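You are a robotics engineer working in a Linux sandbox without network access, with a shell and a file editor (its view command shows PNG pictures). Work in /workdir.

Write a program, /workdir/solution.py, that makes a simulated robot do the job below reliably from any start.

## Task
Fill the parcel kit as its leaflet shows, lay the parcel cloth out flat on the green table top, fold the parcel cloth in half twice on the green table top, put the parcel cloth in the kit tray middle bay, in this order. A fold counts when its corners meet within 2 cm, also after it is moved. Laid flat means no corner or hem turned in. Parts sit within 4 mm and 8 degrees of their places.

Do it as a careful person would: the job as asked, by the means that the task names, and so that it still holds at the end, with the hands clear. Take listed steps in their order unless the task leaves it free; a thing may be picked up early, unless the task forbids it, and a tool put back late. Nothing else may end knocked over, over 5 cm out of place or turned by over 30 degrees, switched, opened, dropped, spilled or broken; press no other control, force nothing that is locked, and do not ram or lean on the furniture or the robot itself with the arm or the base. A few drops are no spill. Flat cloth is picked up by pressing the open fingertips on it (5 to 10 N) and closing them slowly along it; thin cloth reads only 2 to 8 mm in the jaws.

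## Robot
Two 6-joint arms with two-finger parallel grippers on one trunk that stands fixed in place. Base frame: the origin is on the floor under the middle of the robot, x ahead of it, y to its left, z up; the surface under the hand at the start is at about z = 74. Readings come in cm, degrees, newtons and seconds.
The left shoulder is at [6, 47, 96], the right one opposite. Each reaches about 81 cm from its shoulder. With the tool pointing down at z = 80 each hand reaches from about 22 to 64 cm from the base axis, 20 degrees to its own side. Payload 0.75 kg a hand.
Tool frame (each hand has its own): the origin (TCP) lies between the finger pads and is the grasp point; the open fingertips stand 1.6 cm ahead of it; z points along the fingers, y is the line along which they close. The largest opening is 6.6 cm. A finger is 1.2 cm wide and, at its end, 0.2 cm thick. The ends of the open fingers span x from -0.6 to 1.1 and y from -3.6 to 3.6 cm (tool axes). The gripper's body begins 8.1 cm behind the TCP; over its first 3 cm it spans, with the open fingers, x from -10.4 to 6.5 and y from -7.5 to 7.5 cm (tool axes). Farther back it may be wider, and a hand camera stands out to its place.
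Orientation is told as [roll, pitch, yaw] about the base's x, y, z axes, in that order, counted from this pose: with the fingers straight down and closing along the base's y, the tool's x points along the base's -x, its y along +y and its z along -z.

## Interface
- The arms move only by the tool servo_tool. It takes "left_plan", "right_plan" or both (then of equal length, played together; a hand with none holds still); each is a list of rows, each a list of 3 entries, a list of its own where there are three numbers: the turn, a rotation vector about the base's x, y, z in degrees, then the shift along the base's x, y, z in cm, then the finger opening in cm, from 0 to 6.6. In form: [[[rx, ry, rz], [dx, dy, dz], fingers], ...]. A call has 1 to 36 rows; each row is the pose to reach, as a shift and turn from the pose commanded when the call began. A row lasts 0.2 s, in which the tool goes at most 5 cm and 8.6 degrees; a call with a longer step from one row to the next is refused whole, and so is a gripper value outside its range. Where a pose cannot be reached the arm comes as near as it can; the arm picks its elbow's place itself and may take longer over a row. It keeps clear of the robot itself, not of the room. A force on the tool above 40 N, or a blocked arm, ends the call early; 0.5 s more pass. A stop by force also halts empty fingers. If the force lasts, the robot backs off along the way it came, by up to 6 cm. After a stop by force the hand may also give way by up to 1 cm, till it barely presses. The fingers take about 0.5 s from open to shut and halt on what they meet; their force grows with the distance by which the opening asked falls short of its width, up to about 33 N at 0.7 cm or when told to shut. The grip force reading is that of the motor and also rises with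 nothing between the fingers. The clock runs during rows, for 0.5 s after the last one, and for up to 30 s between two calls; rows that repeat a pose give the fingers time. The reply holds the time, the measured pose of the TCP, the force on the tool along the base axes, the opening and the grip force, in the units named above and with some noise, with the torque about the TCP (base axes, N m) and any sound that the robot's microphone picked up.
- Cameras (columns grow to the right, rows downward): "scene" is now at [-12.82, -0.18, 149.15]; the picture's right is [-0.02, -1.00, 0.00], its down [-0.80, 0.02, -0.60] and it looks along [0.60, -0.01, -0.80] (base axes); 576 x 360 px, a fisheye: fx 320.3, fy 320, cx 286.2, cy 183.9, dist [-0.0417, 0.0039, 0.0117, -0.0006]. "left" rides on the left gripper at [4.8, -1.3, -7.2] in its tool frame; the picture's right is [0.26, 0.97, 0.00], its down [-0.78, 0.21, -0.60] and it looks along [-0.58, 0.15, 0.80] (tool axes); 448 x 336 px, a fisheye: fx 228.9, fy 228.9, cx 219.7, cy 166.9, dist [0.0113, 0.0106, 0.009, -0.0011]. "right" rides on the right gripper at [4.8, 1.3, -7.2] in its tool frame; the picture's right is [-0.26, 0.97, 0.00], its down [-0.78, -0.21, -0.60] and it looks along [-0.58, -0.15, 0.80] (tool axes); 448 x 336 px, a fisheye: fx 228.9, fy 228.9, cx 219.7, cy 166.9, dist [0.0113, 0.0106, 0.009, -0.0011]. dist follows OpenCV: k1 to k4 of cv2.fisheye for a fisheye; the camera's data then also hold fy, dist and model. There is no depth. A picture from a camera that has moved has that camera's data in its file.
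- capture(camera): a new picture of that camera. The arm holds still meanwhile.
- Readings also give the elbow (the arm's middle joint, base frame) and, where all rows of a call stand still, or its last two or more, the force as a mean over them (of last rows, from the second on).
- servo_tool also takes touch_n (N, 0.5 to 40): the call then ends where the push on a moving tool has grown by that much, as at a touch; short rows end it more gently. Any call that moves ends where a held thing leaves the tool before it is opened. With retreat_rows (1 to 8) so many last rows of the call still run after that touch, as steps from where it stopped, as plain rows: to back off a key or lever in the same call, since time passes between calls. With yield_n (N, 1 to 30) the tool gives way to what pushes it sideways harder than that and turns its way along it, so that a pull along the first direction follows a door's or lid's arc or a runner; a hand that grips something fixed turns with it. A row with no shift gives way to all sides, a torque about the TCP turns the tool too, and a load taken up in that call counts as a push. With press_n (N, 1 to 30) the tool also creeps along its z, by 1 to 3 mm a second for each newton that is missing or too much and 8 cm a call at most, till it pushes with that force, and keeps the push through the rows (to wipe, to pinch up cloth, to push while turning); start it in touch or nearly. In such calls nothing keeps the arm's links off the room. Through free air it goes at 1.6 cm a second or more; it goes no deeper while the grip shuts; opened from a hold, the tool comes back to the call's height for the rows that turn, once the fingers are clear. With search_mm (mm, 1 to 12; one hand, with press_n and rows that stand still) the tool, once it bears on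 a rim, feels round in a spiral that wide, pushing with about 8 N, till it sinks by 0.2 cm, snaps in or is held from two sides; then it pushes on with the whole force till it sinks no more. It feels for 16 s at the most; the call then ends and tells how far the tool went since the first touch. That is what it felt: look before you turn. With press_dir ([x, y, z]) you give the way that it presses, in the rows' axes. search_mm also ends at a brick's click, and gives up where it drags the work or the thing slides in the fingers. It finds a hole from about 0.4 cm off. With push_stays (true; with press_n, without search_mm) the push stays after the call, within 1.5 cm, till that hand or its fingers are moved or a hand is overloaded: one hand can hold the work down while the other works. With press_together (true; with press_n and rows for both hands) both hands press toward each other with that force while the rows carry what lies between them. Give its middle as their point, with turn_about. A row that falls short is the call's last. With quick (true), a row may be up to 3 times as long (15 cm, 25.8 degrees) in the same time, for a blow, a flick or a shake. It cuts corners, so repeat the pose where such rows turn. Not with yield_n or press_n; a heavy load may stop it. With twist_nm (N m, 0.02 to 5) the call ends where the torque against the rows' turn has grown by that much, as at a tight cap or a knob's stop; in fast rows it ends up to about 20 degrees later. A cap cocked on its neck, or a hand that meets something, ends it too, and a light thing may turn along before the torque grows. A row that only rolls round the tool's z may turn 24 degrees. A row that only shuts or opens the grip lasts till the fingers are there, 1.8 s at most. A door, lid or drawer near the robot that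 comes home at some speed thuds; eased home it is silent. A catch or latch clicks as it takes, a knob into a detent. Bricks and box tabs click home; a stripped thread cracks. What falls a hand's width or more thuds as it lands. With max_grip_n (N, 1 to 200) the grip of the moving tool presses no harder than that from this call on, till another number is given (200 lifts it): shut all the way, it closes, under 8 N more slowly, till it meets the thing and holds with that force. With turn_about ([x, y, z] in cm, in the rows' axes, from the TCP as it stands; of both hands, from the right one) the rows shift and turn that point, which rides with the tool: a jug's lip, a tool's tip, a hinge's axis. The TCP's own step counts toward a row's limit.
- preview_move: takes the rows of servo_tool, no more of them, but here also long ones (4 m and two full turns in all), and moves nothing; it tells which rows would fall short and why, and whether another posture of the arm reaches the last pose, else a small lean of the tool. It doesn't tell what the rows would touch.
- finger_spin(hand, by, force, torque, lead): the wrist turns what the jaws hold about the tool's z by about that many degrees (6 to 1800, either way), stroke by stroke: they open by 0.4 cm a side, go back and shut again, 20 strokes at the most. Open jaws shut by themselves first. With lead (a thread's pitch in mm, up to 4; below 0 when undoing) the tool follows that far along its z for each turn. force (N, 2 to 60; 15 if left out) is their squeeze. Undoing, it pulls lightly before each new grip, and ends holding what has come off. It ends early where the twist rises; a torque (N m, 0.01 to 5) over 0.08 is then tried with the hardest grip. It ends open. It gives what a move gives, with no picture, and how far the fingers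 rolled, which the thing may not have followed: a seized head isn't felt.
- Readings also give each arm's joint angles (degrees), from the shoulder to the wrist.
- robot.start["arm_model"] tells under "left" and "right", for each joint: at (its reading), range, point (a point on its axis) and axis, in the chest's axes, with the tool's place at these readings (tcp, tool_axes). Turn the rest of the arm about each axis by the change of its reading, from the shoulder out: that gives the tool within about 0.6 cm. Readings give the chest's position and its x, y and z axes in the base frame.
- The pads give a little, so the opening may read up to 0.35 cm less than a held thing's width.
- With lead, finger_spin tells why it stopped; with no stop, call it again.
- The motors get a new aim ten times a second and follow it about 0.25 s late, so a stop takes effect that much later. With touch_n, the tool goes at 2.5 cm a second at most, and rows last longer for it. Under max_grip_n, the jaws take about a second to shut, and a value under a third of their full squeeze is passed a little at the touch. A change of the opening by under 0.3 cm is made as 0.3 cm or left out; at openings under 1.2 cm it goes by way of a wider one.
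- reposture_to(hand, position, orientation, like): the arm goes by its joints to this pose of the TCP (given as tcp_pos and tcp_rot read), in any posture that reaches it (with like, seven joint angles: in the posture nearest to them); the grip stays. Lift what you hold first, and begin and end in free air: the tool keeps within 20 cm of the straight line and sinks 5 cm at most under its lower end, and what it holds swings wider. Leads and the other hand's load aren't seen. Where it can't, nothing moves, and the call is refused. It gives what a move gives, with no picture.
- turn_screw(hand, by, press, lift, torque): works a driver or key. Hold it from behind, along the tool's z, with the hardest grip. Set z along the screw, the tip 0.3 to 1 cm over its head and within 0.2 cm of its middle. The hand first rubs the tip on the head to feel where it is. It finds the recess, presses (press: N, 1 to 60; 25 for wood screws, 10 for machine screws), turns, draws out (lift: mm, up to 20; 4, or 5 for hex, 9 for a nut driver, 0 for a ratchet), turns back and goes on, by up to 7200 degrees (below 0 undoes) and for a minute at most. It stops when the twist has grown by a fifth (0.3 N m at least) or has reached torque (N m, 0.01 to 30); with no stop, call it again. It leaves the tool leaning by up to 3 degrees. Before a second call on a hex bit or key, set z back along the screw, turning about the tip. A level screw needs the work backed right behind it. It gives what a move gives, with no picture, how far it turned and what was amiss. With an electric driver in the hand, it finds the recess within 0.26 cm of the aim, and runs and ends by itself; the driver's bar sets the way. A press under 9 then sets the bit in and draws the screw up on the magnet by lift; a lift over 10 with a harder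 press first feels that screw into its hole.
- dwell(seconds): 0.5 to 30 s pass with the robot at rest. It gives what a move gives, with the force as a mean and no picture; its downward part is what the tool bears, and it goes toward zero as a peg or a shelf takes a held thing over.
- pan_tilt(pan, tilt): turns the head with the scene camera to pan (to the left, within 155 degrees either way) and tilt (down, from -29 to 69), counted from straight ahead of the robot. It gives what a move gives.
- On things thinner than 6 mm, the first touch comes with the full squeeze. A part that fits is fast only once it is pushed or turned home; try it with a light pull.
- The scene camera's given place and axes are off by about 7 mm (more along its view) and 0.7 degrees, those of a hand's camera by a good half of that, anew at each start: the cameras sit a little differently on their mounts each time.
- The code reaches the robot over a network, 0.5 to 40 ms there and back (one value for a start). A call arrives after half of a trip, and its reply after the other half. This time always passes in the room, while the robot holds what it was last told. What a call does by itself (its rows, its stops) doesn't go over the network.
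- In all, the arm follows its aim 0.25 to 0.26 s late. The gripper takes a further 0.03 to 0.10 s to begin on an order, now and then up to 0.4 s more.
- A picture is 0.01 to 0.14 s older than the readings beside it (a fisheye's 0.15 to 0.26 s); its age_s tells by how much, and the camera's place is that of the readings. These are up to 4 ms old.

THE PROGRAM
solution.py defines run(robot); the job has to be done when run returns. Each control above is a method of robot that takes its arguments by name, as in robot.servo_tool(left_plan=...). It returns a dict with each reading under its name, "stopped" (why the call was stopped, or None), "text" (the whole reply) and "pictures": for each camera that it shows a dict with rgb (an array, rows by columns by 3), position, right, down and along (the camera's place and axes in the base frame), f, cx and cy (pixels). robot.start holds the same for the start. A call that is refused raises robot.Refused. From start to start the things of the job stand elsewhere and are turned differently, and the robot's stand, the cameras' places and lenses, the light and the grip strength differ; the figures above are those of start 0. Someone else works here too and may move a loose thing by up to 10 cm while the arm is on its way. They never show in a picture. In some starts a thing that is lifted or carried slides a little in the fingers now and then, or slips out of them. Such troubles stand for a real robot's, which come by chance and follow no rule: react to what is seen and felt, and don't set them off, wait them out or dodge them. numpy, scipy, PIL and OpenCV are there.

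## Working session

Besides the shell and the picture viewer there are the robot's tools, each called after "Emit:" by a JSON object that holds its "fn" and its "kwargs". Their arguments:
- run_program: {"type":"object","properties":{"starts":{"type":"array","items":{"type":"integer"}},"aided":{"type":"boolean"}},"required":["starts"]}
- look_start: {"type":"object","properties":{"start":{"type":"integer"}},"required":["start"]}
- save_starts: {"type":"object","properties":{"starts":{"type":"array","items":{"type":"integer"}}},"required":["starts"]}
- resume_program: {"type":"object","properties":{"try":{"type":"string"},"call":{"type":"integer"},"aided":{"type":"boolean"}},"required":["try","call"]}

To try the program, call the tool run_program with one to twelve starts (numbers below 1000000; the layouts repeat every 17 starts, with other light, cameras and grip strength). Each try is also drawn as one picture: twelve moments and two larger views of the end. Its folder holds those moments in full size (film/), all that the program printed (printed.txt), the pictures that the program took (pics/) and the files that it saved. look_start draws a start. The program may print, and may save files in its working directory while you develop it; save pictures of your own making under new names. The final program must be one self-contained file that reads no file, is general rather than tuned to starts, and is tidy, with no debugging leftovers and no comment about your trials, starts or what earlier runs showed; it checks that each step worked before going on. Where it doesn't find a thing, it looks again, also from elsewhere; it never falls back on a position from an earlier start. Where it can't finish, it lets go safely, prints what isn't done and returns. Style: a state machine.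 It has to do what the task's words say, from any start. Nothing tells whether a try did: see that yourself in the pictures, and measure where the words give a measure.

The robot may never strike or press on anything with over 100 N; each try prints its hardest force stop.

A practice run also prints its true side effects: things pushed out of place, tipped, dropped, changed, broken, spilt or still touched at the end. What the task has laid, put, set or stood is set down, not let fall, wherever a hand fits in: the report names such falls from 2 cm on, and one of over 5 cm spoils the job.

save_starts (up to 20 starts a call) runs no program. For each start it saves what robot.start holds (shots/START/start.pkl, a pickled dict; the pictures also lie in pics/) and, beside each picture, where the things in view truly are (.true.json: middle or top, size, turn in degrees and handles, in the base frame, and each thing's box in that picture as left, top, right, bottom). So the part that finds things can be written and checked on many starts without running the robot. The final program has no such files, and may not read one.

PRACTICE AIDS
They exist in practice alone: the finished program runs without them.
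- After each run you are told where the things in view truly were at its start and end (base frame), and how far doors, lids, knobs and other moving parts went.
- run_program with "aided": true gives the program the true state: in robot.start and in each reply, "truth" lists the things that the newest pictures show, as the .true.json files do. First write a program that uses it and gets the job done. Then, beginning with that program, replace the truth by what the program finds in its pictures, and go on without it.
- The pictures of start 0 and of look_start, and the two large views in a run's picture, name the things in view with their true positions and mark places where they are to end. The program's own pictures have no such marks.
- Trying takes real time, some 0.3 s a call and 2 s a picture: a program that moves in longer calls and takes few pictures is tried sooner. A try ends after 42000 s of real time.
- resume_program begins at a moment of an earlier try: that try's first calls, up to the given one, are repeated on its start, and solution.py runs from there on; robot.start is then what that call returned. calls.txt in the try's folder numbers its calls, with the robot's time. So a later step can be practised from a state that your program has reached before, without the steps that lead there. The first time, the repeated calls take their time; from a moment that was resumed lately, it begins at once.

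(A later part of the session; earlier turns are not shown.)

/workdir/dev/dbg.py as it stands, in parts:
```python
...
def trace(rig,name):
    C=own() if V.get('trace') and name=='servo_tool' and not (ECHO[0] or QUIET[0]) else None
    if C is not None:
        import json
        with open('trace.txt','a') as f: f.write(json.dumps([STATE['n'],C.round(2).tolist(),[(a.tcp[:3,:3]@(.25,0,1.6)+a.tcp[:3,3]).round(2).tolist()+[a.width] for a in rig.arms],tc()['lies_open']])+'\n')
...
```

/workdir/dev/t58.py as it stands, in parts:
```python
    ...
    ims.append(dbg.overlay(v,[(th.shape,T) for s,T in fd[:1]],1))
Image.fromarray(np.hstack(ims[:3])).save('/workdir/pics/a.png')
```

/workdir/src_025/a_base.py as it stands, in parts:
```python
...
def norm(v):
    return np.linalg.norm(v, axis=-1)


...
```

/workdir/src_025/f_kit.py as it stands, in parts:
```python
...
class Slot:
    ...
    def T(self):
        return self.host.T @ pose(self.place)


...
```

```bash
cd /workdir && cat > dev/t60.py <<'E'
# fold / stow history: t60.py RUN "starts" [names]
import sys,re,numpy as np
np.set_printoptions(suppress=True,linewidth=200,precision=1)
def rows(run,s):
    out=[]
    for l in open(f'/workdir/runs/{run}_start{s}/log.txt'):
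        m=re.match(r'\[(\d+) \d+\] XP (\S+(?: fold| slide)?) spread (\S+) \(3d (\S+)\) rel (.*?) mean \[(.*?)\]',l)
        if m:
            C=np.array([float(x) for x in re.findall(r'-?\d+\.\d+',m[5])]).reshape(4,3); C[:,:2]+=[float(x) for x in m[6].split()]
            out.append((m[2],int(m[1]),C))
        elif ' lifted ' in l: out.append(('lift',0,' '.join(l.split()[3:])))
    return out
if __name__=='__main__':
  for s in sys.argv[2].split():
    R=rows(sys.argv[1],s); print('==',s); k0=next((i for i,r in enumerate(R) if r[0]=='f-taken'),1)-1
    for name,n,C in R[k0:]:
        if name=='lift': print('     lift',C); continue
        if len(sys.argv)>3 and name not in sys.argv[3].split(','): continue
        d=lambda i,j:C[i]-C[j]; far=np.linalg.norm(C[:,None]-C,axis=-1); H=np.linalg.norm(C[:,None,:2]-C[:,:2],axis=-1)
        if far.max()>12:
            P=[(0,1),(3,2)] if far[0,1]<far[0,3] else [(0,3),(1,2)]
            print('  %4d %-12s'%(n,name),*['c%d-c%d %s'%(j,i,d(j,i)) for i,j in P])
        else:
            o=np.argsort(C[:,2]); print('  %4d %-12s %.1f/%.1f'%(n,name,H.max(),far.max()),*['c%d %s'%(k,C[k]-np.r_[C[0,:2],0]) for k in range(4)])
E
python3 dev/t60.py 025 "99 100 101 102 103 104 106 107 108 109 110" looked,folded,stowed | sed -E 's/\[ +/[/g; s/ +/ /g'
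```

```text
== 99
 lift 0 ((left 4.50 0.22) (right 4.50 0.23))
 374 looked c1-c0 [1. -0.3 -0.2] c2-c3 [0.8 -0.1 0. ]
 lift 0 ((left 4.70 0.41) (right 4.70 0.27))
 391 folded 1.6/2.2 c0 [0. 0. 0.1] c1 [1. -0.2 0.1] c2 [0.2 -1. 2. ] c3 [-0.5 0.4 1.5]
 408 looked 1.7/2.1 c0 [0. 0. 0.1] c1 [1. -0.2 0.1] c2 [0. -0.2 1.6] c3 [-0.6 0.5 1.2]
 427 looked 1.7/2.0 c0 [0. 0. 0.1] c1 [-0.2 -1. 0.1] c2 [-0.2 0. 1.6] c3 [0.5 0.5 1.2]
 lift 0 ((right 5.50 0.35))
 446 stowed 4.1/4.4 c0 [0. 0. 0.5] c1 [2.5 -1.5 0.5] c2 [-1.3 0.1 2.1] c3 [-0.1 0.2 1.7]
== 100
 lift 0 ((left 4.50 0.22) (right 4.50 0.22))
 590 looked c1-c0 [0.5 0.3 -0.5] c2-c3 [0.8 0.2 -0.4]
 lift 0 ((left 4.70 0.38) (right 4.70 0.90))
 607 folded 2.2/2.9 c0 [0. 0. 0.1] c1 [0.5 0.5 0.1] c2 [-0.2 0.1 2.7] c3 [-0.8 2.1 0.7]
 622 looked 3.1/3.2 c0 [0. 0. 0.1] c1 [0.5 0.5 0.1] c2 [-0.7 0.9 1.7] c3 [-0.7 3. 0.9]
 640 looked 3.0/3.1 c0 [0. 0. 0.1] c1 [0.4 -0.5 0.1] c2 [1. 0.7 1.6] c3 [3. 0.5 0.9]
 lift 0 ((right 5.50 0.35))
 659 stowed 3.4/3.5 c0 [0. 0. 0.5] c1 [3. -1.5 0.6] c2 [1.2 1.4 1.5] c3 [3.1 0.9 1.4]
== 101
 lift 0 ((left 4.50 0.22) (right 4.50 0.23))
 367 looked c1-c0 [1.1 0.5 -0.4] c2-c3 [0.8 0.2 -0.1]
 lift 0 ((left 4.70 0.22) (right 4.70 0.40))
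 lift 1 ((left 5.10 0.94))
 lift 2 ((left 5.50 0.49))
 404 folded 5.6/5.6 c0 [0. 0. 0.6] c1 [0.9 0.5 0.1] c2 [2.1 -3.2 1.5] c3 [1.4 2.4 1.4]
 421 looked 3.5/3.5 c0 [0. 0. 0.5] c1 [0.8 0.5 0.1] c2 [1.3 2.6 0.5] c3 [1.5 3.2 0.6]
 441 looked 3.5/3.5 c0 [0. 0. 0.5] c1 [0.4 -0.7 0.1] c2 [2.4 -1.4 0.5] c3 [3.1 -1.6 0.6]
 454 looked 3.4/3.4 c0 [0. 0. 0.5] c1 [0.4 -0.8 0.1] c2 [2.3 -1.5 0.5] c3 [2.9 -1.8 0.6]
 lift 0 ((right 5.50 0.70))
 473 stowed 2.3/2.6 c0 [0. 0. 0.9] c1 [0.3 -0.5 0.5] c2 [-0.4 -1.1 0.9] c3 [0.9 -2.1 2.1]
== 102
 lift 0 ((left 4.50 0.19) (right 4.50 0.21))
 456 looked c1-c0 [1.1 0.5 -0.4] c2-c3 [1.1 0.4 -0.1]
 lift 0 ((left 4.70 0.25) (right 4.70 1.05))
 473 folded 2.0/2.1 c0 [0. 0. 0.5] c1 [1. 0.5 0.2] c2 [0.9 -1.5 0.6] c3 [0.1 -0.1 1.9]
 489 looked 1.5/1.6 c0 [0. 0. 0.3] c1 [1. 0.5 0.1] c2 [0.5 -0.9 0.6] c3 [0.1 0.4 1.3]
 507 looked 1.3/1.4 c0 [0. 0. 0.3] c1 [0.4 -0.8 0.1] c2 [-0.8 -0.4 0.6] c3 [0.4 0. 1.3]
 lift 0 ((right 5.50 0.92))
 526 stowed 2.0/2.1 c0 [0. 0. 0.9] c1 [0.3 -0.8 0.5] c2 [-1.5 0.1 0.9] c3 [0. -0.1 1.8]
== 103
 lift 0 ((left 4.50 0.22) (right 4.50 0.22))
 448 looked c1-c0 [1.1 0.1 0. ] c2-c3 [1.2 0.1 0.1]
 lift 0 ((left 4.70 0.26) (right 4.70 0.24))
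 465 folded 5.1/5.1 c0 [0. 0. 0.1] c1 [1.1 0.1 0.1] c2 [2.4 -1.9 1.4] c3 [0. 2.6 1.1]
 481 looked 3.1/3.2 c0 [0. 0. 0.1] c1 [1.5 0.1 0.1] c2 [0.3 0.3 0.5] c3 [-0.1 2.7 1.1]
 500 looked 3.2/3.4 c0 [0. 0. 0.1] c1 [0. -1.5 0.1] c2 [0.4 -0.3 0.5] c3 [2.8 0.1 1.1]
 lift 0 ((right 5.50 0.67))
 520 stowed 2.4/3.2 c0 [0. 0. 0.5] c1 [0.2 -1.7 0.6] c2 [-0.8 0.5 1. ] c3 [0.7 -0.4 3.5]
== 104
 lift 0 ((left 4.50 0.22) (right 4.50 0.19))
 390 looked c1-c0 [-1.4 -0.7 -0.1] c2-c3 [0.6 -0.4 -0.3]
 lift 0 ((left 4.70 0.37) (right 4.70 0.93))
 407 folded 2.2/2.4 c0 [0. 0. 0.3] c1 [-0.7 -0.5 0.1] c2 [-0.5 -1.4 2. ] c3 [-1.2 0.7 1.2]
 422 looked 1.5/1.7 c0 [0. 0. 0.2] c1 [-0.9 -0.6 0.1] c2 [-1.1 0. 1.5] c3 [-1.2 0.9 0.9]
 441 looked 1.5/1.7 c0 [0. 0. 0.2] c1 [-0.4 0.9 0.1] c2 [0.1 1.1 1.5] c3 [1. 1.1 0.9]
 lift 0 ((right 5.50 0.28))
 460 stowed 1.8/1.8 c0 [0. 0. 1.] c1 [0.6 0.1 1.6] c2 [-1.2 0.2 1.9] c3 [0.2 -0.2 1.7]
== 106
 lift 0 ((left 4.50 0.20) (right 4.50 0.20))
 389 looked c1-c0 [0.8 0.4 -0.4] c2-c3 [0.4 0.1 -0.2]
 lift 0 ((left 4.70 0.34) (right 4.70 0.40))
 407 folded 1.4/2.1 c0 [0. 0. 0.2] c1 [0.7 0.3 0.1] c2 [0. -0.6 1.9] c3 [0.1 0.8 1.7]
 424 looked 1.5/1.8 c0 [0. 0. 0.2] c1 [0.7 0.5 0.1] c2 [-0.1 0.7 1.1] c3 [0.1 1.5 1.2]
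 444 looked 1.5/1.8 c0 [0. 0. 0.2] c1 [0.4 -0.8 0.1] c2 [0.6 0.1 1.1] c3 [1.5 -0.1 1.2]
 lift 0 ((right 5.50 0.40))
 463 stowed 3.1/3.3 c0 [0. 0. 0.6] c1 [2.6 -1.5 0.5] c2 [0.2 0.4 1.6] c3 [1.5 0. 1.6]
== 107
 lift 0 ((left 4.50 0.20) (right 4.50 0.24))
 465 looked c1-c0 [0.5 -0.4 -0.2] c2-c3 [0.8 0.1 -0.2]
 lift 0 ((left 4.70 0.42) (right 4.70 0.87))
 481 folded 3.3/3.7 c0 [0. 0. 0.2] c1 [0.5 -0.3 0.1] c2 [-0.2 -3.2 2. ] c3 [-0.8 0. 1.6]
 498 looked 1.5/2.1 c0 [0. 0. 0.3] c1 [0.5 -0.3 0.1] c2 [-0.8 -1.1 1.6] c3 [-0.8 0.2 1.2]
 522 looked 1.5/2.1 c0 [0. 0. 0.3] c1 [-0.4 -0.6 0.1] c2 [-1.1 0.7 1.6] c3 [0.2 0.8 1.2]
 lift 0 ((right 5.50 0.36))
 541 stowed 2.2/2.7 c0 [0. 0. 0.7] c1 [0.5 -0.5 0.5] c2 [-1.3 0.7 2.1] c3 [-0.4 0.5 1.6]
== 108
 lift 0 ((left 4.50 0.20) (right 4.50 0.20))
 423 looked c1-c0 [1.9 0.5 -0.1] c2-c3 [1.3 0.5 0. ]
 lift 0 ((left 4.70 0.23) (right 4.70 0.36))
 lift 1 ((left 5.10 0.26))
 450 folded c1-c0 [1.8 0.1 -0.1] c2-c3 [15.3 -10.6 -1.2]
 466 looked c1-c0 [1.9 0.1 -0.1] c2-c3 [14.8 -11.7 -1. ]
 487 looked c1-c0 [-0.1 -1.8 -0.1] c2-c3 [-12.4 -14.5 -1.1]
 lift 0 ((right 5.50 0.82))
 506 stowed c3-c0 [0.1 -1.7 2. ] c2-c1 [-12.6 -12.2 0.1]
== 109
 lift 0 ((left 4.50 0.22) (right 4.50 0.26))
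 415 looked c1-c0 [0.8 -0.1 -0.6] c2-c3 [1.1 -0.1 0. ]
 lift 0 ((left 4.70 0.44) (right 4.70 0.22))
 lift 1 ((right 5.10 0.26))
 443 folded 5.6/5.7 c0 [0. 0. 0.2] c1 [0.6 -0.2 0.1] c2 [-4.1 1.4 1.4] c3 [-4.4 2.4 1. ]
 460 looked 5.8/5.8 c0 [0. 0. 0.2] c1 [0.6 -0.1 0.1] c2 [-4.4 1.6 1.1] c3 [-4.6 2.4 0.9]
 479 looked 5.9/5.9 c0 [0. 0. 0.2] c1 [-0.2 -0.7 0.1] c2 [1.7 4.3 1.1] c3 [2.5 4.5 0.9]
 lift 0 ((right 5.50 0.30))
 499 stowed 4.7/4.8 c0 [0. 0. 0.6] c1 [0.9 -0.8 0.5] c2 [0.9 3.9 1.5] c3 [2.2 3.7 1.3]
== 110
 lift 0 ((left 4.50 0.22) (right 4.50 0.22))
 404 looked c1-c0 [0.4 -0.4 -0.3] c2-c3 [0.7 -0.2 -0.1]
 lift 0 ((left 4.70 0.36) (right 4.70 0.52))
 430 looked 1.3/2.0 c0 [0. 0. 0.3] c1 [0.4 -0.4 0.1] c2 [0.6 -0.8 2. ] c3 [-0.1 0.3 1.8]
 lift 0 ((left 4.40 0.36) (right 4.40 0.18))
 lift 0 ((left 4.40 0.26) (right 4.40 0.24))
 lift 0 ((left 4.40 0.20) (right 4.40 0.18))
 lift 0 ((left 4.40 0.28) (right 4.40 0.20))
 lift 0 ((left 4.40 0.18) (right 4.40 0.18))
```

```bash
cd /workdir && cat > dev/crop.py <<'E'
# crop.py RUN "starts" pattern cols x0 y0 x1 y1 scale -> pics/a.png
import sys,glob,cv2,numpy as np
run,starts,pat,cols=sys.argv[1:5]; x0,y0,x1,y1=map(int,sys.argv[5:9]); z=float(sys.argv[9]); ims=[]
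for s in starts.split():
  for p in pat.split(','):
    for f in sorted(glob.glob(f'/workdir/runs/{run}_start{s}/dbg/*{p}*.jpg'))[:1]:
        im=cv2.resize(cv2.imread(f)[y0:y1,x0:x1],None,fx=z,fy=z,interpolation=cv2.INTER_CUBIC); cv2.putText(im,s+' '+f.split('/')[-1][:-4],(3,14),0,.45,(0,255,255),1); ims.append(im)
cols=int(cols); ims+=[np.zeros_like(ims[0])]*(-len(ims)%cols)
cv2.imwrite('/workdir/pics/a.png',np.vstack([np.hstack(ims[i:i+cols]) for i in range(0,len(ims),cols)]))
E
python3 dev/crop.py 025 "99 100 104 106 107 109 101 102 103 108" s-taken 5 110 60 340 336 1.5; ls runs/025_start99/dbg | tail -22
```

```text
0374_v-scene.jpg
0378_v-left.jpg
0379_v-right.jpg
0385_taken-left.jpg
0387_v-left.jpg
0391_folded-left.jpg
0405_v-left.jpg
0407_v-right.jpg
0408_top.jpg
0408_v-scene.jpg
0411_v-right.jpg
0423_v-right.jpg
0424_v-scene.jpg
0426_v-right.jpg
0427_top.jpg
0427_v-scene.jpg
0430_v-right.jpg
0436_s-taken-right.jpg
0438_s-raised-scene.jpg
0440_s-half-scene.jpg
0442_s-landed-right.jpg
0446_check-right.jpg
```

View /workdir/pics/a.png

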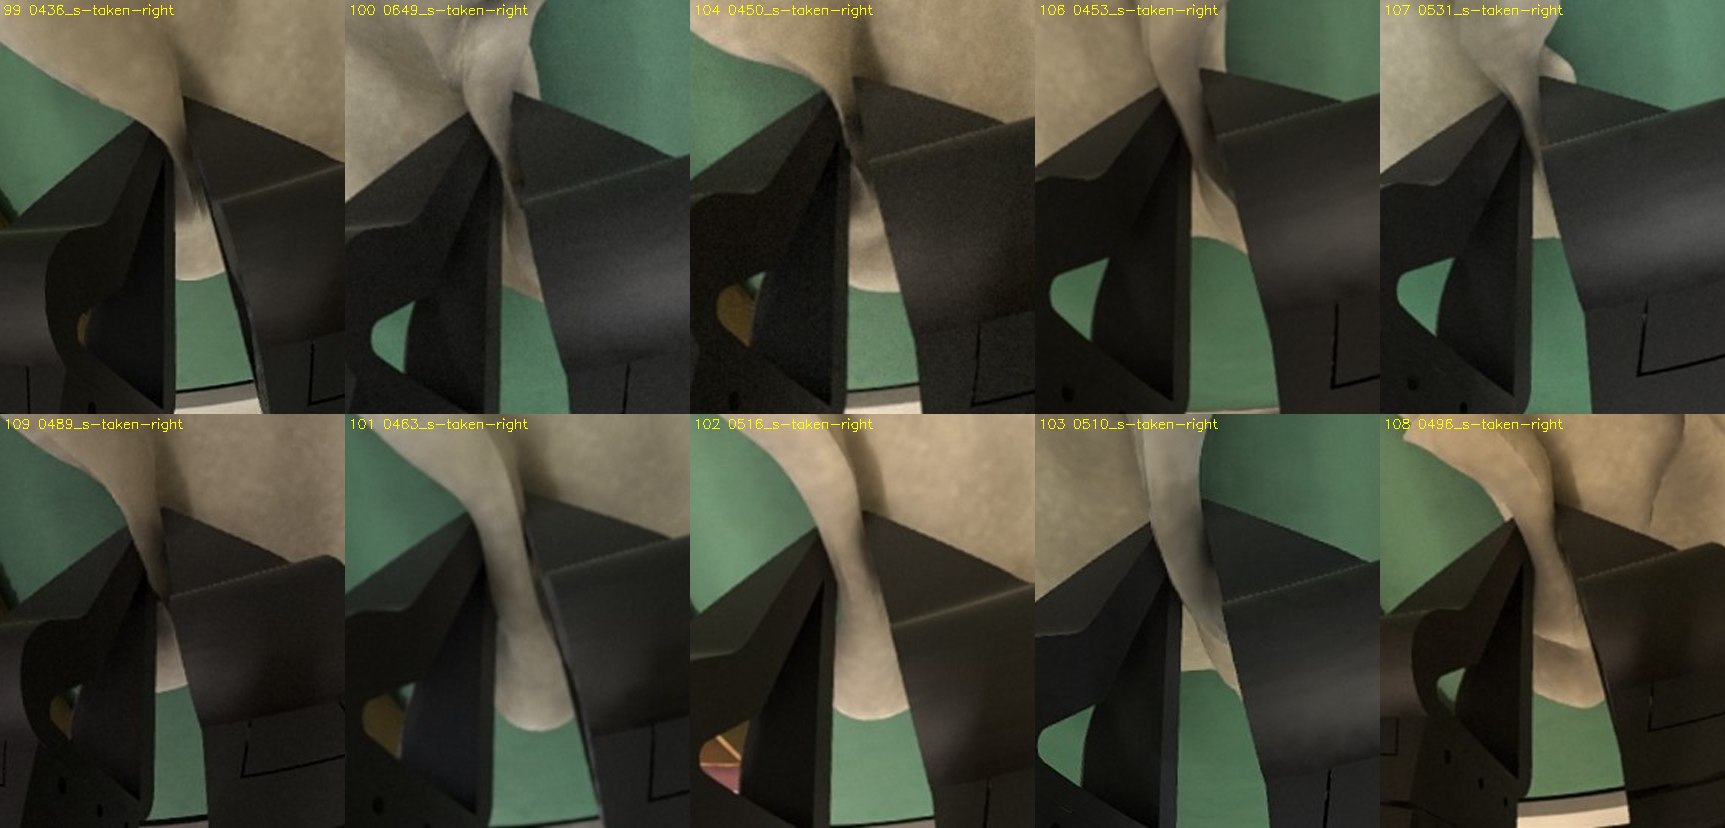

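```bash
cd /workdir && cat > dev/t61.py <<'E'
# tow stages: absolute x, z of the tips
import sys,numpy as np,json
from t60 import rows
for s in sys.argv[2].split():
    R=rows(sys.argv[1],s); k=max(i for i,r in enumerate(R) if r[0]=='s-before'); T={json.loads(l)[0]:json.loads(l) for l in open(f'/workdir/runs/{sys.argv[1]}_start{s}/trace.txt')}
    print('==',s,[r[2] for r in R[k:] if r[0]=='lift'])
    for name,n,C in R[k:]:
        if name in('lift','stowed'): continue
        t=T[max(m for m in T if m<=n)][2][1]
        print('  %-9s hand %5.1f %4.1f |'%(name,t[0],t[2]-74),'x',' '.join('%5.1f'%C[i,0] for i in (1,0,3,2)),'| z',' '.join('%4.1f'%C[i,2] for i in (1,0,3,2)),'| reach',' '.join('%4.1f'%np.hypot(C[i,0]-t[0],C[i,2]+74-t[2]) for i in (1,0,3,2)))
E
cd dev; python3 t61.py 025 "99 100 104 106 107 102 101"
```

```text
== 99 ['0 ((right 5.50 0.35))']
  s-before  hand  57.7  5.1 | x  75.4  75.6  76.1  75.4 | z  0.1  0.1  1.2  1.6 | reach 18.3 18.5 18.8 18.0
  s-taken   hand  60.4  1.9 | x  75.0  75.0  75.5  74.8 | z  0.1  0.1  1.2  1.6 | reach 14.8 14.8 15.2 14.5
  s-raised  hand  51.6  7.4 | x  63.6  63.5  63.8  63.0 | z  0.1  0.1  1.2  1.6 | reach 14.1 14.0 13.7 12.8
  s-half    hand  38.6  5.6 | x  53.0  52.6  52.5  51.2 | z  0.2  3.5  4.1  4.6 | reach 15.4 14.2 14.0 12.6
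  s-landed  hand  32.1  1.7 | x  50.3  47.8  47.8  46.5 | z  0.5  0.5  1.7  2.2 | reach 18.2 15.7 15.6 14.3
  s-opened  hand  31.2 11.7 | x  50.3  47.8  47.7  46.5 | z  0.5  0.5  1.7  2.1 | reach 22.2 20.1 19.3 18.1
== 100 ['0 ((right 5.50 0.35))']
  s-before  hand  51.9  5.2 | x  69.0  68.6  71.6  69.6 | z  0.1  0.1  0.9  1.6 | reach 17.9 17.5 20.2 18.1
  s-taken   hand  54.9  2.0 | x  69.3  68.8  71.9  70.0 | z  0.1  0.1  0.9  1.4 | reach 14.5 14.0 17.0 15.0
  s-raised  hand  46.5  7.4 | x  57.4  56.8  59.8  58.0 | z  0.1  0.1  0.9  1.4 | reach 13.1 12.6 14.8 13.0
  s-half    hand  33.5  5.8 | x  48.4  45.4  48.6  46.0 | z  2.9  2.9  3.6  4.6 | reach 15.2 12.3 15.3 12.6
  s-landed  hand  27.0  1.8 | x  43.7  40.8  43.9  41.9 | z  0.6  0.5  1.4  1.6 | reach 16.7 13.9 16.9 14.9
  s-opened  hand  26.0 12.0 | x  43.9  40.9  43.9  42.0 | z  0.6  0.5  1.4  1.5 | reach 21.2 18.8 20.9 19.2
== 104 ['0 ((right 5.50 0.28))']
  s-before  hand  54.5  5.0 | x  71.3  71.7  72.7  71.8 | z  0.1  0.2  0.9  1.5 | reach 17.6 17.9 18.7 17.7
  s-taken   hand  57.1  2.0 | x  71.8  72.2  72.9  71.4 | z  0.1  0.3  0.8  1.6 | reach 14.9 15.3 15.9 14.4
  s-raised  hand  47.8  7.5 | x  61.0  61.4  62.1  60.7 | z  0.1  0.3  0.9  1.5 | reach 15.1 15.4 15.7 14.2
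  s-half    hand  34.8  5.6 | x  50.4  49.8  50.5  49.2 | z  0.1  1.5  2.3  4.4 | reach 16.5 15.5 16.0 14.4
  s-landed  hand  28.6  1.6 | x  46.9  46.1  46.4  45.0 | z  1.6  1.0  1.7  1.9 | reach 18.3 17.5 17.8 16.4
  s-opened  hand  27.5 11.6 | x  46.9  46.2  46.4  45.0 | z  1.6  1.0  1.7  1.9 | reach 21.8 21.5 21.4 20.0
== 106 ['0 ((right 5.50 0.40))']
  s-before  hand  58.3  5.2 | x  75.5  75.1  76.6  75.7 | z  0.1  0.2  1.2  1.1 | reach 17.9 17.5 18.7 17.9
  s-taken   hand  61.0  1.8 | x  75.5  75.1  76.6  75.7 | z  0.1  0.2  1.2  1.1 | reach 14.6 14.2 15.7 14.8
  s-raised  hand  52.1  9.0 | x  62.5  62.1  63.6  62.7 | z  0.1  0.2  1.2  1.1 | reach 13.7 13.3 13.9 13.2
  s-half    hand  40.0  9.6 | x  53.3  52.2  53.8  52.2 | z  0.5  3.4  4.1  4.5 | reach 16.1 13.6 14.8 13.2
  s-landed  hand  32.6  1.6 | x  50.2  47.6  49.1  47.8 | z  0.5  0.6  1.6  1.6 | reach 17.6 15.0 16.5 15.2
  s-opened  hand  31.4 11.6 | x  50.2  47.6  49.1  47.8 | z  0.5  0.6  1.6  1.6 | reach 21.8 19.5 20.3 19.1
== 107 ['0 ((right 5.50 0.36))']
  s-before  hand  52.9  5.3 | x  71.0  71.4  71.6  70.3 | z  0.1  0.3  1.2  1.6 | reach 18.8 19.1 19.1 17.7
  s-taken   hand  55.6  1.9 | x  71.4  71.7  71.7  70.7 | z  0.1  0.3  1.2  1.6 | reach 15.8 16.1 16.1 15.1
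  s-raised  hand  47.1  8.8 | x  58.9  59.2  59.1  58.0 | z  0.1  0.3  1.2  1.6 | reach 14.7 14.8 14.2 13.1
  s-half    hand  35.2  9.5 | x  48.4  49.5  49.8  49.0 | z  0.1  1.5  2.7  3.7 | reach 16.2 16.5 16.1 15.0
  s-landed  hand  27.8  1.6 | x  45.1  44.6  44.2  43.4 | z  0.5  0.7  1.6  2.1 | reach 17.3 16.8 16.4 15.6
  s-opened  hand  26.5 11.5 | x  45.1  44.6  44.2  43.3 | z  0.5  0.7  1.6  2.1 | reach 21.5 21.0 20.2 19.2
== 102 ['0 ((right 5.50 0.92))']
  s-before  hand  52.5  4.8 | x  71.1  70.7  71.1  69.9 | z  0.1  0.3  1.3  0.6 | reach 19.2 18.8 18.9 17.9
  s-taken   hand  55.1  1.9 | x  72.4  71.9  72.3  71.1 | z  0.1  0.3  1.3  0.6 | reach 17.4 16.9 17.2 16.1
  s-raised  hand  47.1  9.0 | x  59.8  59.3  59.6  58.5 | z  0.1  0.3  1.3  0.6 | reach 15.5 15.0 14.7 14.1
  s-half    hand  35.1  9.7 | x  49.6  49.3  49.9  48.4 | z  0.1  0.3  0.9  1.8 | reach 17.4 17.0 17.2 15.5
  s-landed  hand  27.6  1.6 | x  45.3  45.0  45.0  43.5 | z  0.5  0.9  1.8  0.9 | reach 17.7 17.4 17.4 15.9
  s-opened  hand  26.7 11.6 | x  45.3  45.0  45.0  43.5 | z  0.5  0.9  1.8  0.9 | reach 21.6 21.2 20.7 19.9
== 101 ['0 ((right 5.50 0.70))']
  s-before  hand  57.7  4.9 | x  74.1  73.7  76.6  76.0 | z  0.1  0.5  0.6  0.5 | reach 17.1 16.6 19.4 18.8
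  s-taken   hand  60.5  1.9 | x  74.9  74.6  77.5  76.9 | z  0.1  0.5  0.6  0.4 | reach 14.5 14.2 17.0 16.5
  s-raised  hand  52.1  8.8 | x  62.8  62.3  65.3  64.4 | z  0.1  0.5  0.8  0.3 | reach 13.7 13.1 15.4 14.9
  s-half    hand  40.1  9.5 | x  52.6  53.9  55.2  53.5 | z  0.3  2.0  1.3  2.4 | reach 15.5 15.7 17.2 15.1
  s-landed  hand  32.6  1.5 | x  50.1  49.8  50.7  49.4 | z  0.5  0.9  2.1  0.9 | reach 17.5 17.2 18.1 16.8
  s-opened  hand  31.6 11.5 | x  50.1  49.8  50.7  49.4 | z  0.5  0.9  2.1  0.9 | reach 21.5 21.1 21.3 20.7
```

```bash
cd /workdir && python3 dev/crop.py 025 "99 100 106 107 104 102" check 3 40 0 420 260 1.55
```

```text
(no output)
```

View /workdir/pics/a.png

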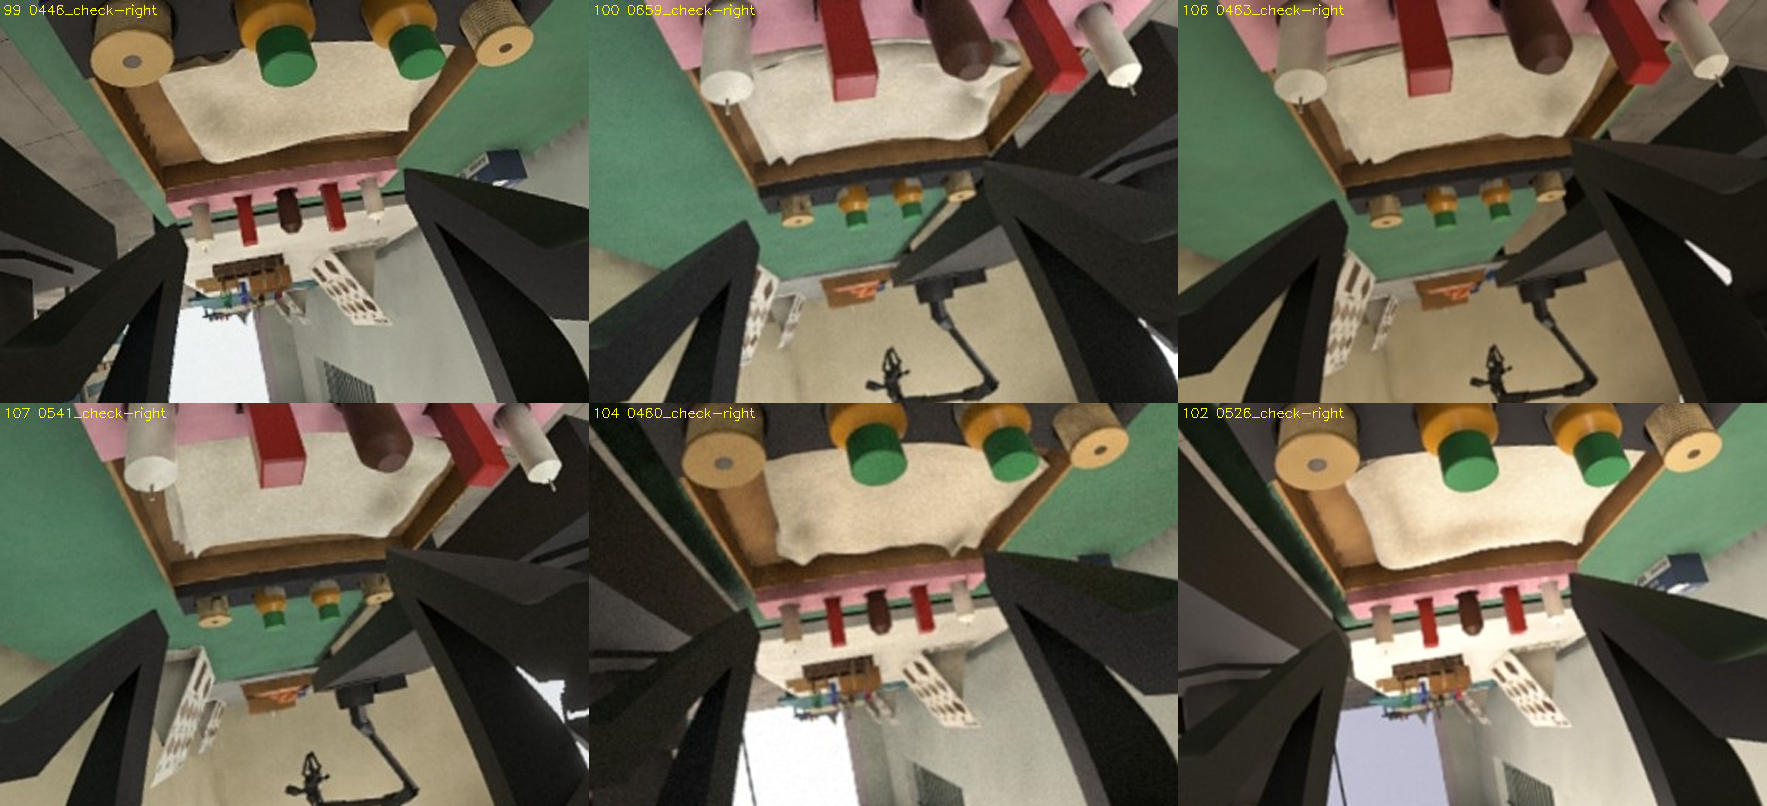

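```bash
cd /workdir && for s in 109 110; do echo == $s; awk '/STATE fold over/{p=1} p{print; n++} n>26{exit}' runs/025_start$s/log.txt | grep -v -E 'TEXT|CALL' | cut -c1-260; done; python3 dev/crop.py 025 "99 100 104 106 107 110 101 102 103 108" _taken 5 110 0 340 276 1.5
```

```text
== 109
[415 831] STATE fold over CHECKPOINT 415 28.69 -3.50 831.00
[415 831] fold over way ((29.20 -6.60) (45.10 -6.50)) 5.00 3.73 (P(31.16 -2.57 75.96|x 178.3|z 0.407 0.011 -0.913) P(43.88 -2.36 75.65|x 178.8|z 0.000 0.021 -1.000))
[415 831] route: tight -1.77 [16.75 -1.68] P(28.58 31.27 100.08|x 149.7|z 0.244 -0.125 -0.962) P(27.51 -0.59 85.26|x 178.3|z 0.407 0.011 -0.913)
[420 841] gone 0.96
[420 841] offset [29.22 -6.59] [0.07 0.53] 44 0.28
[420 841] offset [45.15 -6.46] [0.   0.59] 46 0.13
[420 841] XP before spread 41.7 (3d 41.7) rel ((0.40 20.80 0.70) (1.20 20.70 0.10) (-0.20 -20.80 0.10) (-1.30 -20.70 0.10)) mean [30.86 14.49]
[424 847] pressed (([-0.02  0.01  0.01] [ 0.  -1.3 12.1] 1.32 -23.16) ([ 0.01 -0.06 -0.2 ] [ 0.  -0.4 10.2] 1.20 0.01))
[425 851] stroked (([ 0.07 -0.09  0.1 ] [ 3.  -9.1  2.7] 0.44) ([ 0.13 -0.1   0.07] [ -8.8 -11.2   8.6] 0.44))
[426 853] lifted 0 ((left 4.70 0.44) (right 4.70 0.22))
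[428 856] pressed (([0.09 0.02 0.18] [1.  2.3 4.4] 1.28 -0.04))
[429 859] stroked (([-0.07 -0.05 -0.15] [ 9.5 11.6 -2.8] 4.66))
[434 866] pressed (([-0.17 -0.17 -0.17] [-4.6 -4.7  8.6] 0.70 0.43))
[435 868] stroked (([-0.07 -1.8  -0.15] [ -7.2 -10.5   6.3] 2.55))
[436 870] lifted 1 ((right 5.10 0.26))
[437 870] XP taken spread 35.5 (3d 35.6) rel ((0.70 17.60 0.80) (1.40 17.60 0.10) (-0.60 -17.50 2.20) (-1.50 -17.70 2.30)) mean [31.79 15.08] tool ((l 2 (1.30 0.10 -0.20)) (l 3 (2.10 -0.10 -0.70))) (0.44 0.26)
[439 876] offset [29.53  8.63] [2.7  1.67] 38 2.34
[439 876] XP aim spread 5.3 (3d 8.0) rel ((1.20 1.80 0.80) (1.90 1.80 0.10) (-1.10 -1.70 5.50) (-2.00 -1.80 6.10)) mean [31.85  3.95] corner [29.53  8.63] tool ((l 0 (-0.10 3.90 5.00)) (l 1 (-0.60 3.90 5.80)) (l 2 (1.20 0.10 0.10)) (l 3 (2.00 -0.00 -0.70))) (0
[443 883] XP folded spread 5.6 (3d 5.7) rel ((2.00 -0.90 0.20) (2.60 -1.10 0.10) (-2.10 0.50 1.40) (-2.40 1.50 1.00)) mean [31.22  7.18]
[444 886] learn: outlier right [-2.04 -2.22  2.29  0.87 -0.05 -2.65]
[444 886] wipe 14.03 (P(44.04 2.02 76.36|x 178.3|z 0.276 0.028 -0.961)) [2.39]
[448 895] pressed (([-0.01  0.04 -0.21] [-3.5  3.9  7.8] 2.29 -15.56))
[449 899] stroked (([-0.06 -0.26  0.12] [ 2.8 -6.   0.3] 6.59))
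[450 902] XP wiped spread 5.7 (3d 5.8) rel ((2.00 -1.00 0.20) (2.60 -1.10 0.10) (-2.20 0.50 1.40) (-2.50 1.50 1.00)) mean [31.17  7.06]
[450 902] wipe 1.90 (P(31.74 2.28 76.19|x 178.7|z 0.070 0.033 -0.997)) [2.39]
[454 910] pressed (([-0.02  0.   -0.3 ] [ 1.  -1.6  9.3] 2.06 -3.96))
[455 914] stroked (([-0.05 -0.19  0.11] [ 4.1 -7.4  0. ] 6.59))
== 110
[404 748] STATE fold over CHECKPOINT 404 26.74 -3.76 747.90
[404 748] fold over way ((28.50 -6.80) (44.30 -6.90)) 5.00 3.39 (P(30.39 -2.81 75.96|x 178.5|z 0.407 0.012 -0.913) P(43.06 -2.85 75.65|x 179.0|z 0.000 0.021 -1.000))
[404 748] route: tight -0.89 [16.56 -2.37] P(27.11 31.57 100.59|x 150.0|z 0.230 -0.130 -0.965) P(26.80 -0.78 85.26|x 178.5|z 0.407 0.012 -0.913)
[408 755] gone 0.00
[408 755] offset [28.47 -6.84] [0.24 0.31] 43 0.47
[408 755] offset [44.34 -6.94] [-0.12  0.44] 44 0.22
[408 755] XP before spread 41.9 (3d 41.9) rel ((0.20 21.00 0.40) (0.60 20.60 0.10) (-0.00 -20.90 0.50) (-0.70 -20.70 0.60)) mean [29.57 14.21]
[411 760] pressed (([0.04 0.09 0.09] [-1.   4.3 11.1] 1.45 -23.40) ([-0.12 -0.06  0.03] [-5.1 -6.4 11. ] 1.07 0.17))
[412 764] stroked (([ 0.23 -0.1   0.19] [ 3.9 -9.   1.2] 0.78) ([ 0.15 -0.2   0.09] [ -8.2 -10.5   9.1] 0.84))
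[413 766] lifted 0 ((left 4.70 0.36) (right 4.70 0.52))
[414 766] XP taken spread 37.2 (3d 37.2) rel ((-0.10 18.70 0.40) (0.20 18.30 0.10) (0.30 -18.50 1.70) (-0.40 -18.50 2.00)) mean [29.76 15.86] tool ((l 2 (1.30 -0.00 -0.10)) (l 3 (1.90 -0.10 -0.70))) (0.36 0.52)
[416 772] offset [28.73  8.62] [0.16 1.15] 45 0.26
[416 772] XP aim spread 6.2 (3d 8.1) rel ((0.20 3.10 0.40) (0.60 2.70 0.10) (0.00 -3.00 5.20) (-0.80 -2.90 5.60)) mean [29.54  5.06] corner [29.88  8.45] tool ((l 1 (2.80 6.00 4.20)) (l 2 (1.30 -0.10 -0.10)) (l 3 (1.90 -0.20 -0.80))) (0.34 0.50)
[419 778] stopped stopped in row 5 (right hand): the force on the tool passed its limit at 40 N (the readings are from after the
[419 778] RETRY a move was stopped: stopped in row 5 (right hand): the force on the tool passed its limit at 40 N (the readings are from after the stop); the commanded pose is now the measured one
[419 778] STATE regain CHECKPOINT 419 32.33 8.20 778.10
[423 784] did regain min 45.18
[423 784] STATE inspect CHECKPOINT 423 30.29 7.12 784.20
[425 791] slab kit tray 98 0.28 P(37.73 -43.51 76.84|x -1.4|z -0.005 0.006 1.000)
[430 797] TRUE look ((29.73 8.21 74.30) (30.12 7.80 74.10) (30.32 7.40 76.00) (29.63 8.51 75.80)) open 0.26 top 76.20 d01 0.6 d32 1.3 d03 1.5 d12 2.0 max 2.0
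[430 797] shape [15.34 20.05 15.21 20.47] area 0.50 depths -0.07 0.31 chamfers [0.77 0.69 0.43 0.53] sure 1.00
[430 797] XP verdict 1 it measures 15.3 by 20.3 cm
[430 797] XP looked spread 1.3 (3d 2.0) rel ((-0.20 0.20 0.30) (0.20 -0.20 0.10) (0.40 -0.60 2.00) (-0.30 0.50 1.80)) mean [29.95  7.98]
[430 797] did inspect min 45.77
[430 797] STATE fold over CHECKPOINT 430 41.49 -15.48 796.80
[430 797] fold over way ((29.30 -11.90) (44.60 -11.80)) 5.00 inf None
[430 797] fold over way ((29.30 -11.90) (44.60 -11.80)) 6.50 inf None
```

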